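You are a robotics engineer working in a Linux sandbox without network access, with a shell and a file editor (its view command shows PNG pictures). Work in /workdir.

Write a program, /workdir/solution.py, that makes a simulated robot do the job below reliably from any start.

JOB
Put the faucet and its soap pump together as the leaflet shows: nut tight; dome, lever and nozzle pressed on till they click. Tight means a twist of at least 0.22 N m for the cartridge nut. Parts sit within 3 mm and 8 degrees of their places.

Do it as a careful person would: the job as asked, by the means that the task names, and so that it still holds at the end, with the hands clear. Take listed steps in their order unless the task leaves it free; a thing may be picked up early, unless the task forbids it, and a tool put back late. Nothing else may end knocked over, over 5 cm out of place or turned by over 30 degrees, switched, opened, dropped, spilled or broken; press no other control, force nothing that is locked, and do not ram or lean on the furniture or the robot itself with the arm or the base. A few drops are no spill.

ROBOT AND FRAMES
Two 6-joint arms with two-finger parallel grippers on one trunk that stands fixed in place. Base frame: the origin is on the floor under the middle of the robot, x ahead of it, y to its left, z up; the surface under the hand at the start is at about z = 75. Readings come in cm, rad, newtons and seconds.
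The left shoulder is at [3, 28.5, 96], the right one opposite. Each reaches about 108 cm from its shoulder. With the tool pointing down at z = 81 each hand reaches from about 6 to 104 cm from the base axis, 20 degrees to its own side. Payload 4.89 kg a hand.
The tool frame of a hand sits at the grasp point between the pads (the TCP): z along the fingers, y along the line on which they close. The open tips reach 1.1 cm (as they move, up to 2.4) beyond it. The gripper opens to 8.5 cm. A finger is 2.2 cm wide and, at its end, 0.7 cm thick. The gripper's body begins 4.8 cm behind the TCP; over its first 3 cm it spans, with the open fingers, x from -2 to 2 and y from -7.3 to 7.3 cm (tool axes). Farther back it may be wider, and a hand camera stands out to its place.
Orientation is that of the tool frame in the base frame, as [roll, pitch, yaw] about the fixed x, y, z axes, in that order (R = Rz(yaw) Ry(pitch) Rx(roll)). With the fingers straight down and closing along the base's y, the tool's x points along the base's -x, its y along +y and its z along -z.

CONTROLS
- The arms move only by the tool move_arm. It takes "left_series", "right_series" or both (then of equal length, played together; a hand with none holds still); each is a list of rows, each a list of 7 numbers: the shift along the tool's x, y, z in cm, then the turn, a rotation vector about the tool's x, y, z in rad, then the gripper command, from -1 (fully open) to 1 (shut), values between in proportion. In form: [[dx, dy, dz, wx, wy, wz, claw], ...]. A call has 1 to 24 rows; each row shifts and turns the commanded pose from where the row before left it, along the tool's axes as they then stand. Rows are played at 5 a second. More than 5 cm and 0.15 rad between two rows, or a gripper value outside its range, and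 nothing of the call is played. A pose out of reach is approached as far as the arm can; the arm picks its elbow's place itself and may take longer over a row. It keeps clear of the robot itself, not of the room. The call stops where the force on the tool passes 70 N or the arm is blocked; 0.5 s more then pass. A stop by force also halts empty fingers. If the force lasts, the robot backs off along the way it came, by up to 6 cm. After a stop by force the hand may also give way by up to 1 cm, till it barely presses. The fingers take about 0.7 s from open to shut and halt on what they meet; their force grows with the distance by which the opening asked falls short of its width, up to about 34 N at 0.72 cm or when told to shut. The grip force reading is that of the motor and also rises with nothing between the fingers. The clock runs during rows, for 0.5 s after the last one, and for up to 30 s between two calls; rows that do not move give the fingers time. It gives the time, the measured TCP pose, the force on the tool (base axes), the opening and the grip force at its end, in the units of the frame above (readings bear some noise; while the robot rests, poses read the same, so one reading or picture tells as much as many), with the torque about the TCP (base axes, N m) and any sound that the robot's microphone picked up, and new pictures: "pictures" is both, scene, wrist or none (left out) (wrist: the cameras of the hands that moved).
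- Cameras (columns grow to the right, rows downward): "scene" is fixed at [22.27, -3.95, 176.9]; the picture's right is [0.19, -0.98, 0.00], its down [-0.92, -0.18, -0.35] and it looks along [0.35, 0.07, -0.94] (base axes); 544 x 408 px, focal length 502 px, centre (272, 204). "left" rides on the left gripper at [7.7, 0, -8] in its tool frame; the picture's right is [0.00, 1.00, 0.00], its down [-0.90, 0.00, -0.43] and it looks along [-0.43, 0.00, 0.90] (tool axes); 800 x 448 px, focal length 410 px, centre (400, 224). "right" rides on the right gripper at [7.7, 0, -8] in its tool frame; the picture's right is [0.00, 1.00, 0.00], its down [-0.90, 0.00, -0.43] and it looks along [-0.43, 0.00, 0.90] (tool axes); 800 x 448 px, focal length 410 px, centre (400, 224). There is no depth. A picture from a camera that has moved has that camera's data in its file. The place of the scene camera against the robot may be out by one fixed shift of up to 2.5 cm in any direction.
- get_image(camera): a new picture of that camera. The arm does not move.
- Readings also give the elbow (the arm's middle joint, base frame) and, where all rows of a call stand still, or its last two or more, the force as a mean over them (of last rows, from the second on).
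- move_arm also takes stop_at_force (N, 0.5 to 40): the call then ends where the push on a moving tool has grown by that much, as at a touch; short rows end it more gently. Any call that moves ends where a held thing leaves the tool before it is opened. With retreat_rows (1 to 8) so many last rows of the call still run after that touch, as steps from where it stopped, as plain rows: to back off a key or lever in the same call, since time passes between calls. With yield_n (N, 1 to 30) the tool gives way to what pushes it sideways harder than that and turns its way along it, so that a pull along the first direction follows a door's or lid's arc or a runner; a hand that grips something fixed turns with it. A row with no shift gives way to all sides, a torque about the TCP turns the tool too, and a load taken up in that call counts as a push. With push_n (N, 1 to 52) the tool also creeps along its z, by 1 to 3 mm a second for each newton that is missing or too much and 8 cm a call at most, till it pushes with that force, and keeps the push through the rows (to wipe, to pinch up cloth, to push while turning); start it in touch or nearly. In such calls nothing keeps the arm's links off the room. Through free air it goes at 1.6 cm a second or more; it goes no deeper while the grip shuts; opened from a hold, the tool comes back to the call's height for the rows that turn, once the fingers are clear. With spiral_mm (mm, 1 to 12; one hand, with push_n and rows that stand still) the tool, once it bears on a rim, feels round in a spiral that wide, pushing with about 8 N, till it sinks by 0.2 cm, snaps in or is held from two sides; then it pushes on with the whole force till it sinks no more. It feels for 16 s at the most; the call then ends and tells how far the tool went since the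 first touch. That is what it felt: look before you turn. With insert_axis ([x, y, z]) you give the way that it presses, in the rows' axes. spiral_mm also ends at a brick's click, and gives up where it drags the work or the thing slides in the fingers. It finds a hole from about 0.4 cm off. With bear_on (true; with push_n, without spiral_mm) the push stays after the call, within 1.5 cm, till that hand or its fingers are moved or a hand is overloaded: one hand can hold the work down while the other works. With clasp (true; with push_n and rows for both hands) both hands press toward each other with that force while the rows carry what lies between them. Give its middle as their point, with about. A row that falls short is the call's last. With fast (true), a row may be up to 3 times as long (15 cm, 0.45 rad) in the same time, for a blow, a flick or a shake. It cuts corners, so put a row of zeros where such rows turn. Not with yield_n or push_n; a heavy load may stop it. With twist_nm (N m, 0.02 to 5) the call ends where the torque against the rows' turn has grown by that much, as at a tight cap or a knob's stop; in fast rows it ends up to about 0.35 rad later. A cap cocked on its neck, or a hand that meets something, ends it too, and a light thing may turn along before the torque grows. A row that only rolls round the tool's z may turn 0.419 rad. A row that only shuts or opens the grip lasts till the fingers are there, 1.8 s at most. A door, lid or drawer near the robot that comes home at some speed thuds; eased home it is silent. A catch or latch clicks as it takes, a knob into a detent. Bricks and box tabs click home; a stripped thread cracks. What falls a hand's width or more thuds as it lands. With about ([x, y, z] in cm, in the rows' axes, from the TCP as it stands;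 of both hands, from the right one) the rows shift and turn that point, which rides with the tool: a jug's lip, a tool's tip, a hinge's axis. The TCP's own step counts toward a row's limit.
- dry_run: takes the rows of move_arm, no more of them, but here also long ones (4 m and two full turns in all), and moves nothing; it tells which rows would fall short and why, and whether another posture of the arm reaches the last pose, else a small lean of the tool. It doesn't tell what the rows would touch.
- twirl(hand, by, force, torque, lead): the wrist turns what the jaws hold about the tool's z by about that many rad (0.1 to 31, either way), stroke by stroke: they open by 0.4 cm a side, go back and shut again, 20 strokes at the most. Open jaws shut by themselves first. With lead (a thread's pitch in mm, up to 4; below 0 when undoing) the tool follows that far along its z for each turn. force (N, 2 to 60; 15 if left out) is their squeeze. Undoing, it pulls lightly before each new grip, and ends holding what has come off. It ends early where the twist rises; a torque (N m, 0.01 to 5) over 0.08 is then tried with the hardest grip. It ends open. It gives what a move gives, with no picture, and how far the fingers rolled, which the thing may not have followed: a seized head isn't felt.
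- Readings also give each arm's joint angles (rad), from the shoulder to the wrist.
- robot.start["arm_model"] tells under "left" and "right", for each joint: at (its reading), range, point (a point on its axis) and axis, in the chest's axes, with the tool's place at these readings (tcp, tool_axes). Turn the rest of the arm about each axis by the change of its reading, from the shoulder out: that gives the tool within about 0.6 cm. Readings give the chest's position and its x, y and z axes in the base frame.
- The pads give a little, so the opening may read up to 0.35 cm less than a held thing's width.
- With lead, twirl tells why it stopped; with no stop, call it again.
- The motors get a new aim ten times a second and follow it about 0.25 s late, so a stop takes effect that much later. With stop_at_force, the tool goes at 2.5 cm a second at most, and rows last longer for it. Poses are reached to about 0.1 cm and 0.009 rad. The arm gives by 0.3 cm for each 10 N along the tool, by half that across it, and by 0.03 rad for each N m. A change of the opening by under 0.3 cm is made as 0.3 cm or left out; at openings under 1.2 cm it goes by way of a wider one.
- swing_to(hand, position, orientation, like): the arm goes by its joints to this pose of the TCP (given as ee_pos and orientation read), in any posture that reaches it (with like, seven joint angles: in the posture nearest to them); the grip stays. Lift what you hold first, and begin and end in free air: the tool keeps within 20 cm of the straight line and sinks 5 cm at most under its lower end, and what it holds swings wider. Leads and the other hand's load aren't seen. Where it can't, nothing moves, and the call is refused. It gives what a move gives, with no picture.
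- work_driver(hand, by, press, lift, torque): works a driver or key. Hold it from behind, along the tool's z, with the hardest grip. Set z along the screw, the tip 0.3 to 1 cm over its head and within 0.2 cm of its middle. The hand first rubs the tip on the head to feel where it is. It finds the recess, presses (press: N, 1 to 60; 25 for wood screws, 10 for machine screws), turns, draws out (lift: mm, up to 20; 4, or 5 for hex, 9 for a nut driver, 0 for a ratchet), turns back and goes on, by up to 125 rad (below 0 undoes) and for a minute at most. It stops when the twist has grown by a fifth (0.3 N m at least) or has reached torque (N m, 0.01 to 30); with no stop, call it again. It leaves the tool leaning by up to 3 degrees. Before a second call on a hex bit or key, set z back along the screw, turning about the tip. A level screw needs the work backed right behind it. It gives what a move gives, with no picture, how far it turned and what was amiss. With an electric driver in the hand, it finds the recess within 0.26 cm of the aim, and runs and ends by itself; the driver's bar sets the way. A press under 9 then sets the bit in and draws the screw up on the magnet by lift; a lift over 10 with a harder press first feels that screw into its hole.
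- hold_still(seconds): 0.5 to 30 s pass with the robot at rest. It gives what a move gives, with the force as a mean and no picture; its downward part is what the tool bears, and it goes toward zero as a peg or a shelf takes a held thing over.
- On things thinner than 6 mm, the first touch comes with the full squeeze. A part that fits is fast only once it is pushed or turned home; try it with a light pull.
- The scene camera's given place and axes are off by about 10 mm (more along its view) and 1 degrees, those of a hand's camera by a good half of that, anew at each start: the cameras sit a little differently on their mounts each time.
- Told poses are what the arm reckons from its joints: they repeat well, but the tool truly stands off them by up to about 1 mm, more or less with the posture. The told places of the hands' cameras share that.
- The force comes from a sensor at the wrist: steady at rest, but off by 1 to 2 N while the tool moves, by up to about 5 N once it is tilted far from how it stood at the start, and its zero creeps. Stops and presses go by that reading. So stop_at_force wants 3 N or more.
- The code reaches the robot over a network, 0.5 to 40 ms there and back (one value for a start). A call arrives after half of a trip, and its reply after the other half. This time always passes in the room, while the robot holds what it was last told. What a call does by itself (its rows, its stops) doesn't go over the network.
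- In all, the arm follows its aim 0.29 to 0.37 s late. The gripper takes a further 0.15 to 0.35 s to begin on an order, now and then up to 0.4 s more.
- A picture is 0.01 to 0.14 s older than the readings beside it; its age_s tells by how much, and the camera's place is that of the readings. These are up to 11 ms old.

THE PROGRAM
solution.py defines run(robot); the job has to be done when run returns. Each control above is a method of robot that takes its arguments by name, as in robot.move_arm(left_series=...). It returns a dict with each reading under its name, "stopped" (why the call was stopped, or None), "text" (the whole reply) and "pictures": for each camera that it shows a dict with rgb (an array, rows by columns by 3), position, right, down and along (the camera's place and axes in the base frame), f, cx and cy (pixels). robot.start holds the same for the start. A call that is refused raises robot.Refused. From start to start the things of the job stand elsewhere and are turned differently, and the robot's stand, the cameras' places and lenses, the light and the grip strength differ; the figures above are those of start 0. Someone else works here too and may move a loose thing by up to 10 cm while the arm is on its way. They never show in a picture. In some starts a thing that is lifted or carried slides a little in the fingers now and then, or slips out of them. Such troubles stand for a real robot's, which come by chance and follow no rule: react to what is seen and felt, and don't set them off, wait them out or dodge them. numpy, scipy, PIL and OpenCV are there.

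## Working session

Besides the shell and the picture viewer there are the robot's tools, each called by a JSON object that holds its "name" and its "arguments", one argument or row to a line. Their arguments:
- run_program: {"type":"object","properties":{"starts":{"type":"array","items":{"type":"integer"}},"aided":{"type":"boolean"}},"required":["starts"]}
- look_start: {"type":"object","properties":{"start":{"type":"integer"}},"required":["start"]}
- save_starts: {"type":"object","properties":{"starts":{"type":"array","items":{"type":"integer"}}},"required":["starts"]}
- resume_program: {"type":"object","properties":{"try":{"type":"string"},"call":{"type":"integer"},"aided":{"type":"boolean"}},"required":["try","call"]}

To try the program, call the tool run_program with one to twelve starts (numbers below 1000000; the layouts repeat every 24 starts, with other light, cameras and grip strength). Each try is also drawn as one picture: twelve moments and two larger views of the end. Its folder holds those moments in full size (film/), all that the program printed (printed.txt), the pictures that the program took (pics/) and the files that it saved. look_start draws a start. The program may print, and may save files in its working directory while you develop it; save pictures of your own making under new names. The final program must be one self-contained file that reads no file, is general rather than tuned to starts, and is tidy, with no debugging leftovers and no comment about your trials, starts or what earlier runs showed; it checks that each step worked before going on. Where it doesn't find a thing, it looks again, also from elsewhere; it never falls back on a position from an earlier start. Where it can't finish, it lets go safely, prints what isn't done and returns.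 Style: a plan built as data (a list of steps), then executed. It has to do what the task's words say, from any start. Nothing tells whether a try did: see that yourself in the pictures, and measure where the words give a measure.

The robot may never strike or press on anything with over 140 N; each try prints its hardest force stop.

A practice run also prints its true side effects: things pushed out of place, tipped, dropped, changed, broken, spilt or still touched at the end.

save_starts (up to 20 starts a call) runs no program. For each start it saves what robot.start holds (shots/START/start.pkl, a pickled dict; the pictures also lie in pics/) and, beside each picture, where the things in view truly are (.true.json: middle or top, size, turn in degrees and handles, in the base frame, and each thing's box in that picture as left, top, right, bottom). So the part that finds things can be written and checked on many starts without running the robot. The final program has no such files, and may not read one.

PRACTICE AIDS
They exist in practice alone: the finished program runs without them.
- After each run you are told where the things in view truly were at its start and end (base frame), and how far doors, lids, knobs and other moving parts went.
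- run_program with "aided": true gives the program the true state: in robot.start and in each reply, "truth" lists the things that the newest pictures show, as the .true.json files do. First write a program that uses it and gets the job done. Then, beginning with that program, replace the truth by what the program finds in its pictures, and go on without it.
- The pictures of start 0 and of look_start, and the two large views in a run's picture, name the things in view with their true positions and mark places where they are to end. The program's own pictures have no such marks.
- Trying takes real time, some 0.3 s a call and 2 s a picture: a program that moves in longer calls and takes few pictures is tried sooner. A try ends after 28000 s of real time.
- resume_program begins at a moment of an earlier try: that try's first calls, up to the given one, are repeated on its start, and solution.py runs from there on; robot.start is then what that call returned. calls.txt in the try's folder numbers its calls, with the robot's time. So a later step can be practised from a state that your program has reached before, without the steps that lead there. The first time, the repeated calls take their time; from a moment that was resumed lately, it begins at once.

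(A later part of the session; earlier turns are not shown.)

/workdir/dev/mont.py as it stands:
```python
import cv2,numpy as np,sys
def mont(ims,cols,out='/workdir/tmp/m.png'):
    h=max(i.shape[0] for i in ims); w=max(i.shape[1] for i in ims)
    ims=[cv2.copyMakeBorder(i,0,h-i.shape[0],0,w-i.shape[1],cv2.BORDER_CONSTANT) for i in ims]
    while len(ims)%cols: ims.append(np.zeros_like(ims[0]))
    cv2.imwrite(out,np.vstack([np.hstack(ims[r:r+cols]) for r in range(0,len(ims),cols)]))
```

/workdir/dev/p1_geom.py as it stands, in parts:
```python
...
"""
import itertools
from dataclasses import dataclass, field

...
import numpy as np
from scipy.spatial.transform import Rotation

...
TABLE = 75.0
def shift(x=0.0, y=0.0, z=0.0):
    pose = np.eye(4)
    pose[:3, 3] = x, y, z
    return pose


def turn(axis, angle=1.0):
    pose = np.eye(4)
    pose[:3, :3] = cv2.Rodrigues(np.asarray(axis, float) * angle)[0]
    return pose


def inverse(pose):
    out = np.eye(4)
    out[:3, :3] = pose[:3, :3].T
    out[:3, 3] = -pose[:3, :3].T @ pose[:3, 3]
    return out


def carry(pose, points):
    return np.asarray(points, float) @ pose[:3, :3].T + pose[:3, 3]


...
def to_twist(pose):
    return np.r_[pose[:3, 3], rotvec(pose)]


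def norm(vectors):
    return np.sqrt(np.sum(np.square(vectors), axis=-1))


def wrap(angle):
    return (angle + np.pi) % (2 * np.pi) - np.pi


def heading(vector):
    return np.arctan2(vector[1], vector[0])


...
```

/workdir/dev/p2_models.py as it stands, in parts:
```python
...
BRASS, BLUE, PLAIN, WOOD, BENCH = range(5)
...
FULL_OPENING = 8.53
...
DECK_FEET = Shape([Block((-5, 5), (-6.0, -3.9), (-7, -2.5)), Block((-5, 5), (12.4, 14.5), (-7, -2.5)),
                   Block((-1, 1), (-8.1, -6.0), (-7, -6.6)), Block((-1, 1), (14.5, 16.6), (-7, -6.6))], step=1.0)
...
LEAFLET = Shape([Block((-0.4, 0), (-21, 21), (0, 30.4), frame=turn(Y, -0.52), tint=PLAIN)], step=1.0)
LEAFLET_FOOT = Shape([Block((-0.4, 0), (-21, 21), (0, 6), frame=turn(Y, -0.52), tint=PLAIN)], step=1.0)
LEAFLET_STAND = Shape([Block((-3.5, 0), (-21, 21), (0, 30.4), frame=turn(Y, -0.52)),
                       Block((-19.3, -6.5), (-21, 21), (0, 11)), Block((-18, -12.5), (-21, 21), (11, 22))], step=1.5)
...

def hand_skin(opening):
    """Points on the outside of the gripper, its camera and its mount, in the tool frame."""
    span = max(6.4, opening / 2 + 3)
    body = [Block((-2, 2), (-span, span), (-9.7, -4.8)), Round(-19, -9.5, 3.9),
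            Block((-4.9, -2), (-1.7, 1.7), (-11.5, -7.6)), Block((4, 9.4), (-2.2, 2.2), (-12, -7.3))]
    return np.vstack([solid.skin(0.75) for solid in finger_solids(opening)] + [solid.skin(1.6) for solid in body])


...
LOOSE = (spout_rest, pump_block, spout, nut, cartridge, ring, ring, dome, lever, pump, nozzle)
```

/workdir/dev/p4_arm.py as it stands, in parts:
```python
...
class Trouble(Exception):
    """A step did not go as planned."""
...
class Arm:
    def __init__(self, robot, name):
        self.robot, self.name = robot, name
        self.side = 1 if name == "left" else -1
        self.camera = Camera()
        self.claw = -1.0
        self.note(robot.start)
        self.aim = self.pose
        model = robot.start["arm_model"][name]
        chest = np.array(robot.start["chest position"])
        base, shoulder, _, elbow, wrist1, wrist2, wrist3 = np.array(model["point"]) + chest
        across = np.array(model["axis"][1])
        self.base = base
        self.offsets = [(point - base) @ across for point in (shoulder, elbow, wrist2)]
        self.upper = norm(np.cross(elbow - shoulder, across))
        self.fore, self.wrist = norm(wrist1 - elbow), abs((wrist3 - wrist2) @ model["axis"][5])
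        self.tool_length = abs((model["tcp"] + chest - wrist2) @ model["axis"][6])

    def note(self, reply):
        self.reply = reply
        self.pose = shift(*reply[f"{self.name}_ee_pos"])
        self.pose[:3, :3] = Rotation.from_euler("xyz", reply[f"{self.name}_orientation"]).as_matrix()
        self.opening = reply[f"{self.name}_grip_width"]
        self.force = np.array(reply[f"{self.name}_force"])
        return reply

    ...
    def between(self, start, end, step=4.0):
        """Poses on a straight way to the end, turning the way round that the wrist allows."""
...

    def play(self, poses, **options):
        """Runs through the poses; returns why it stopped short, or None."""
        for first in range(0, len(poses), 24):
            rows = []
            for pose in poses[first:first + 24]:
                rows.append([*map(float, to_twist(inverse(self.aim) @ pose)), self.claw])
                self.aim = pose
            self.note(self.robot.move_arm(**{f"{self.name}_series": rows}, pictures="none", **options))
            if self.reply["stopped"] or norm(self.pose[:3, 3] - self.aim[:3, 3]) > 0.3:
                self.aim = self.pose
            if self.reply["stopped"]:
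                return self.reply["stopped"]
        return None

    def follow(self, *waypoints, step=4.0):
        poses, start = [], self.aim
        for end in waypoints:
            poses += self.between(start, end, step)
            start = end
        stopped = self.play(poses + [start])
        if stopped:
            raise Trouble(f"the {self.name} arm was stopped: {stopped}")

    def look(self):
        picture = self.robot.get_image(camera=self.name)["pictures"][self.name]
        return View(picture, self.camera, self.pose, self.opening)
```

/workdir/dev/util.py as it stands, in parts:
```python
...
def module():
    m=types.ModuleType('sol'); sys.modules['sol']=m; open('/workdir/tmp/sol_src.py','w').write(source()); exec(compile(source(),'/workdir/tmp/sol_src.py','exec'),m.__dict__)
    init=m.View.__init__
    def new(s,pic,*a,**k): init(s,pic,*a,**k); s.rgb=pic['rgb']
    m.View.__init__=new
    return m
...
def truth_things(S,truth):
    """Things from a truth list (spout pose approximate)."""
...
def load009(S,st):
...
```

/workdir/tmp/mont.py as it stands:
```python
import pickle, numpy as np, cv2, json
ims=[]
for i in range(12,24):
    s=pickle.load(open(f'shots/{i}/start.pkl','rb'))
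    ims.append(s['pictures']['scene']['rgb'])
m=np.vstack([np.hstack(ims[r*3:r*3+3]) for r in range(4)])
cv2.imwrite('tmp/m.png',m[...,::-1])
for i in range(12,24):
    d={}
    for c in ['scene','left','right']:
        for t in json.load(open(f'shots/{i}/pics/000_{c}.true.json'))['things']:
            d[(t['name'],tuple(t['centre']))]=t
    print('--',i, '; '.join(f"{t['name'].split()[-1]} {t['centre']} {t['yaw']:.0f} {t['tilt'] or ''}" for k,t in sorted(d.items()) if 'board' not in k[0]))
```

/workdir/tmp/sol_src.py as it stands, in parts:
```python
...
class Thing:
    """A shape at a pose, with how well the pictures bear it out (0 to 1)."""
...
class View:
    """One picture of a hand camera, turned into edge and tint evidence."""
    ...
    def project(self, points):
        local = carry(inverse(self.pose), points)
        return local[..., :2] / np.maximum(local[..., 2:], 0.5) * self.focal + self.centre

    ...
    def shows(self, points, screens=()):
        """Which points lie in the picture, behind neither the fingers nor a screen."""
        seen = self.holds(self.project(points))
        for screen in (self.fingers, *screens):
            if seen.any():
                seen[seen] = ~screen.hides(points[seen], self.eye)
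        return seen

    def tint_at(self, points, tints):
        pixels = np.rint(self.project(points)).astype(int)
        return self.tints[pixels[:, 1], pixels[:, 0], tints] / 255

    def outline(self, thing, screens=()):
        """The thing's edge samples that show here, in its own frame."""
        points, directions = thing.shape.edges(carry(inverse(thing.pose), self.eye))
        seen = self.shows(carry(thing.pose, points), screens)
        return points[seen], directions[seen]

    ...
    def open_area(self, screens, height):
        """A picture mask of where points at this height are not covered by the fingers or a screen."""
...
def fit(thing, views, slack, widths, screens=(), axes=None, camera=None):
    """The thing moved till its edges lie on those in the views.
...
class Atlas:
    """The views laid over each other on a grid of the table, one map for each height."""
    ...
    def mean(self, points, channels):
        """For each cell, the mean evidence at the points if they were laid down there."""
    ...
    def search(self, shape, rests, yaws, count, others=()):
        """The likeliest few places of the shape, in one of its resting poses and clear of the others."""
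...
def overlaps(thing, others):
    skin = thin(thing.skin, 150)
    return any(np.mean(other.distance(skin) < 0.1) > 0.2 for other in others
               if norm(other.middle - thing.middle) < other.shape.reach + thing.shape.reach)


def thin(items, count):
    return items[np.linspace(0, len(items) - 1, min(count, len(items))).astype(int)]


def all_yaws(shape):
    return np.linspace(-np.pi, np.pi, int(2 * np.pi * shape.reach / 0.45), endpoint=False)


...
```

```bash
cd /workdir; python - <<'E'
s=open('dev/p4_arm.py').read()
a=s.index('    def play(')
s=s[:a]+'''    def play(self, poses, **options):
        """Runs through the poses; returns why it stopped short, or None."""
        for first in range(0, len(poses), 24):
            rows = []
            for pose in poses[first:first + 24]:
                rows.append([*map(float, to_twist(inverse(self.aim) @ pose)), self.claw])
                self.aim = pose
            self.note(self.robot.move_arm(**{f"{self.name}_series": rows}, pictures="none", **options))
            astray = norm(self.pose[:3, 3] - self.aim[:3, 3]) > 0.6
            if self.reply["stopped"] or astray or "push_n" in options:
                self.aim = self.pose
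                return self.reply["stopped"] or (None if "push_n" in options else "it fell short")
        return None

    def way(self, *waypoints, step=4.0, start=None):
        corners = [self.aim if start is None else start, *waypoints]
        return [pose for a, b in zip(corners, corners[1:]) for pose in self.between(a, b, step)]

    def follow(self, *waypoints, step=4.0):
        stopped = self.play(self.way(*waypoints, step=step) + [waypoints[-1]])
        if stopped:
            raise Trouble(f"the {self.name} arm stopped: {stopped}")

    def feel(self, *waypoints, force=5.0, step=0.4):
        """Moves slowly; returns whether a touch ended the move."""
        return self.play(self.way(*waypoints, step=step), stop_at_force=force) is not None

    def set_opening(self, opening):
        self.claw = float(np.clip(1 - 2 * opening / FULL_OPENING, -1, 1))
        self.play([self.aim])

    def look(self):
        picture = self.robot.get_image(camera=self.name)["pictures"][self.name]
        return View(picture, self.camera, self.pose, self.opening)
'''
s=s.replace('''        self.claw = -1.0
''','''        self.claw = -1.0
        self.load = None        # the held thing, in the tool frame
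''')
open('dev/p4_arm.py','w').write(s)
s=open('dev/p2_models.py').read()
s=s.replace('''def hand_skin(opening):''','''@functools.lru_cache(maxsize=None)
def hand_skin(opening):''')
open('dev/p2_models.py','w').write(s)
s=open('dev/p1_geom.py').read()
s=s.replace("import itertools\n","import functools\nimport itertools\n").replace("from scipy.spatial.transform","from scipy import ndimage\nfrom scipy.spatial import cKDTree\nfrom scipy.spatial.transform")
open('dev/p1_geom.py','w').write(s)
E
cat > dev/p5_bench.py <<'E'


# --------------------------------------------------------------------------------------- bench

SEEN = 0.36
FINE = (4, 3, 2, 1.5, 1, 1)


def level(pose, height):
    """The pose stood upright at a height."""
    return shift(*pose[:2, 3], height) @ turn(Z, heading(pose[:3, 0]))


def best_of(things):
    return max(things, key=lambda thing: thing.score, default=None)


def turned_to_key(thing, views, screens):
    """A cartridge turned about its axis to where the views show its white key."""
    face = np.array([(1.85, y, z) for y in (-0.15, 0.15) for z in np.linspace(1.1, 2.8, 5)])
    scores = {}
    for yaw in np.arange(72) * np.pi / 36:
        points = carry(thing.pose @ turn(Z, yaw), face)
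        turned = Thing(thing.shape, thing.pose @ turn(Z, yaw))
        white = [view.tint_at(points[view.shows(points, (turned, *screens))], PLAIN) for view in views]
        scores[yaw] = (np.concatenate(white).sum() + 0.2 * 3) / (sum(map(len, white)) + 3)
    smooth = ndimage.gaussian_filter1d(list(scores.values()), 1.0, mode="wrap")
    return Thing(thing.shape, thing.pose @ turn(Z, list(scores)[np.argmax(smooth)]))


class Bench:
    """What is known of the workplace."""

    def __init__(self, deck):
        self.deck = deck
        self.leaflet = None
        self.loose = {}         # thing: kind
        self.fitted = []
        self.outline = None
        self.clutter = None

    @property
    def fixed(self):
        stand = [Thing(LEAFLET_STAND, self.leaflet.pose)] if self.leaflet else []
        return [self.deck, Thing(DECK_FEET, self.deck.pose), *stand, *self.fitted]

    def others(self, thing=None):
        return [other for other in (*self.fixed, *self.loose) if other is not thing]

    def around(self, thing, old=None):
        """The things that may hide this one."""
        return [other for other in self.others(old or thing)
                if norm((other.middle - thing.middle)[:2]) < other.shape.reach + thing.shape.reach + 6]

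    def area(self, xs=(-36, 34), ys=(-42, 56)):
        corners = carry(self.deck.pose, [(x, y, 0) for x in xs for y in ys])
        return corners.min(0), corners.max(0)

    def find_leaflet(self, views):
        atlas = Atlas(views, *self.area((-36, -8), (-25, 25)), [self.deck], rim=23)
        yaws = heading(self.deck.pose[:3, 0]) + np.arange(-0.3, 0.31, 0.02)
        found = best_of(fit(Thing(LEAFLET, foot.pose), views, [1, 3, 0.01, 0.001, 0.001, 0.05], (10, 8, 6, 4, 3, 2),
                            [self.deck]) for foot in atlas.search(LEAFLET_FOOT, [shift(z=TABLE)], yaws, 5))
        self.leaflet = found if found.score > 0.25 else None

    def refit(self, thing, kind, views, old=None):
        """The thing fitted to the four nearest views that show it."""
        screens = self.around(thing, old)
        skin = thin(thing.skin, 40)
        shares = {view: view.shows(skin, screens).mean() for view in views}
        near = sorted((view for view in views if shares[view] > 0.35),
                      key=lambda view: norm(view.eye - thing.middle) / shares[view])[:4]
        if not near:
            return Thing(thing.shape, thing.pose)
        if kind is cartridge and old is None:
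            thing = turned_to_key(fit(thing, near, kind.slack, FINE[:3], screens), views, screens)
        return fit(thing, near, kind.slack, FINE, screens)

    def missing(self):
        kinds = [kind for kind in LOOSE]
        for shape in (thing.shape for thing in (*self.loose, *self.fitted)):
            kinds.remove(next(kind for kind in kinds if kind.shape is shape))
        return kinds

    def find_loose(self, views, low, high):
        """Searches the views for everything that is missing."""
        atlas = Atlas(views, low, high, self.fixed)
        for kind in self.missing():
            yaws = all_yaws(kind.shape) if kind.keyed else [0]
            places = atlas.search(kind.shape, kind.rests, yaws, 5, self.others())
            found = best_of(self.refit(place, kind, views) for place in places if self.holds(place.middle))
            if found and found.score > SEEN and not overlaps(found, self.others()):
                self.loose[found] = kind

    def holds(self, point):
        return cv2.pointPolygonTest(self.outline, tuple(map(float, point[:2])), True) > -2

    def bareness(self, points, views, screens):
        """For each point, the best sign that bare bench shows behind it; below 0 where no view reaches."""
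        bare = np.full(len(points), -1.0)
        for view in views:
            seen = view.holds(view.project(points))
            pixels = np.rint(view.project(points[seen])).astype(int)
            seen[seen] = view.open_area(screens, TABLE)[pixels[:, 1], pixels[:, 0]] > 0
            sign = np.maximum(view.tint_at(points[seen], BENCH), view.tint_at(points[seen], BLUE))
            bare[seen] = np.maximum(bare[seen], sign)
        return bare

    def ground(self):
        low, high = self.area()
        return np.mgrid[low[0]:high[0]:0.5, low[1]:high[1]:0.5, TABLE:TABLE + 0.1][..., 0].transpose(1, 2, 0)

    def find_outline(self, views):
        grid = self.ground()
        bare = self.bareness(grid.reshape(-1, 3), views, []).reshape(grid.shape[:2]) > 0.8
        patches, _ = ndimage.label(ndimage.binary_opening(bare, iterations=2))
        largest = patches == 1 + np.argmax(np.bincount(patches.ravel())[1:])
        self.outline = cv2.convexHull(grid[largest][:, :2].astype(np.float32))

    def find_clutter(self, views):
        """Carves out what stands on the bench besides the known things."""
        grid = self.ground().reshape(-1, 3)
        bare = self.bareness(grid, views, self.others())
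        grid = grid[(bare >= 0) & (bare < 0.4)]
        inside = [cv2.pointPolygonTest(self.outline, tuple(map(float, point[:2])), True) > 1 for point in grid]
        known = cKDTree(np.vstack([thing.skin[:, :2] for thing in self.others()]))
        column = grid[inside & (known.query(grid[:, :2])[0] > 1.2)]
        layers = [np.zeros((1, 3))]
        while len(column) and column[0, 2] < TABLE + 12:
            column = column + 0.75 * Z
            column = column[self.bareness(column, views, []) < 0.4]
            layers.append(column)
        self.clutter = cKDTree(np.vstack(layers))
E
cat > dev/t9.py <<'E'
from util import *
S=module(); ims=[]
for st in map(int,sys.argv[1:]):
    vs,deck,truth=load009(S,st); T=truth_things(S,truth); t0=time.time()
    b=S.Bench(deck); b.find_leaflet(vs); b.find_outline(vs); t1=time.time(); b.find_loose(vs,*b.area()); t2=time.time(); b.find_clutter(vs)
    out=[]
    for f,kind in b.loose.items():
        tr=min([u for u in T.values() if u.shape is f.shape],key=lambda u:S.norm(u.middle-f.middle))
        out.append(f'{kind.name[-5:]} {f.score:.2f}/{S.norm(tr.middle-f.middle):.2f}'+(f'/{np.degrees(S.wrap(S.heading(tr.pose[:3,0])-S.heading(f.pose[:3,0]))):.0f}' if kind.keyed and kind.grips else ''))
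    print(st,*out,[k.name for k in b.missing()],f't {t1-t0:.0f} {t2-t1:.0f} {time.time()-t2:.0f}')
    pickle.dump(dict(deck=deck.pose,leaflet=b.leaflet.pose,loose=[(k.name,f.pose) for f,k in b.loose.items()],clutter=b.clutter.data,outline=b.outline),open(f'/workdir/tmp/bench_{st}.pkl','wb'))
    im=np.zeros((300,620,3),np.uint8); px=lambda p:(int((70-p[1])*4.4),int((105-p[0])*4.4))
    cv2.polylines(im,[np.array([px(p) for p in b.outline[:,0]])],True,(0,90,0))
    for t in b.others():
        for p in t.skin: cv2.circle(im,px(p),0,(150,150,150),-1)
    for p in b.clutter.data: cv2.circle(im,px(p),1,(int(min(255,max(0,p[2]-75)*25)),60,255-int(min(255,max(0,p[2]-75)*20))),-1)
    cv2.putText(im,str(st),(5,20),0,.6,(0,255,255),2); cv2.imwrite(f'/workdir/tmp/map_{st}.png',im)
E
(python dev/t9.py 0 1 2 3 4 7 > tmp/a.txt 2>&1 &  python dev/t9.py 9 11 15 17 20 22 > tmp/b.txt 2>&1; wait); cat tmp/a.txt tmp/b.txt;  python -c "
import sys; sys.path.insert(0,'dev')
from util import *
mont([cv2.imread(f) for f in sorted(glob.glob('tmp/map_*'))],3)"
```

```text
0  rest 0.61/0.10 block 0.70/0.08 spout 0.50/0.10/-0 e nut 0.83/0.04 ridge 0.56/0.17/-2  ring 0.78/0.16  ring 0.70/0.25 dome 0.63/0.11 lever 0.63/0.16/0  pump 0.55/0.15 ozzle 0.47/0.07/0 [] t 3 18 1
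1  rest 0.70/0.09 block 0.70/0.04 spout 0.64/0.19/-0 e nut 0.65/0.06 ridge 0.57/0.06/-1  ring 0.71/0.06  ring 0.71/0.08 dome 0.59/0.05 lever 0.60/0.16/0  pump 0.64/0.01 ozzle 0.54/0.14/1 [] t 3 21 1
2  rest 0.78/0.12 block 0.85/0.13 spout 0.63/0.11/1 e nut 0.82/0.10 ridge 0.50/0.18/40  ring 0.79/0.05  ring 0.79/0.15 dome 0.61/0.10 lever 0.64/0.14/-0  pump 0.66/0.18 ozzle 0.52/0.05/0 [] t 3 25 0
3  rest 0.69/0.09 block 0.53/0.09 spout 0.58/0.10/0 e nut 0.83/0.07 ridge 0.63/0.12/13  ring 0.74/0.09  ring 0.69/0.09 dome 0.51/0.02 lever 0.63/0.16/-0  pump 0.69/0.08 ozzle 0.55/0.03/0 [] t 3 24 1
4  rest 0.81/0.07 block 0.83/0.03 spout 0.57/0.20/-89 e nut 0.77/0.07 ridge 0.66/0.11/2  ring 0.77/0.07  ring 0.72/0.08 dome 0.65/0.15 lever 0.59/0.11/0  pump 0.61/0.07 ozzle 0.64/0.07/1 [] t 5 23 1
7  rest 0.82/0.14 block 0.76/0.11 spout 0.61/0.22/-0 e nut 0.85/0.05 ridge 0.65/0.07/-2  ring 0.76/0.09  ring 0.63/0.05 dome 0.71/0.14 lever 0.69/0.13/-0  pump 0.64/0.14 ozzle 0.65/0.16/-1 [] t 3 22 1
9  rest 0.56/0.09 block 0.78/0.13 spout 0.56/0.07/-0 e nut 0.76/0.08 ridge 0.63/0.04/-0  ring 0.82/0.09  ring 0.79/0.17 dome 0.67/0.14 lever 0.67/0.18/0  pump 0.58/0.07 ozzle 0.50/0.08/-1 [] t 3 23 1
11  rest 0.60/0.06 block 0.64/0.03 spout 0.57/0.07/-1 e nut 0.71/0.09 ridge 0.75/0.12/0  ring 0.73/0.08  ring 0.68/0.10 dome 0.75/0.11 lever 0.55/0.13/0  pump 0.59/0.05 ozzle 0.47/0.14/-0 [] t 3 21 1
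15  rest 0.56/0.12 block 0.78/0.15 spout 0.61/0.17/-0 e nut 0.76/0.20 ridge 0.66/0.06/-1  ring 0.79/0.16  ring 0.77/0.11 dome 0.52/0.18 lever 0.58/0.08/0  pump 0.51/0.11 ozzle 0.39/0.10/0 [] t 3 25 1
17  rest 0.74/0.11 block 0.67/0.09 spout 0.54/0.08/90 e nut 0.76/0.11 ridge 0.59/0.16/-3  ring 0.73/0.11  ring 0.72/0.10 dome 0.65/0.13 lever 0.57/0.07/1  pump 0.49/0.12 ozzle 0.50/0.03/-0 [] t 4 21 1
20  rest 0.78/0.13 block 0.81/0.09 spout 0.55/0.13/-0 e nut 0.77/0.13 ridge 0.69/0.10/1  ring 0.75/0.16  ring 0.74/0.15 dome 0.63/0.14 lever 0.66/0.09/-0  pump 0.66/0.10 ozzle 0.51/0.12/0 [] t 3 23 1
22  rest 0.63/0.17 block 0.46/0.07 spout 0.52/0.26/-79 e nut 0.71/0.13 ridge 0.65/0.11/1  ring 0.75/0.16  ring 0.69/0.10 dome 0.53/0.06 lever 0.67/0.14/0  pump 0.71/0.10 ozzle 0.59/0.12/0 [] t 3 24 0
```

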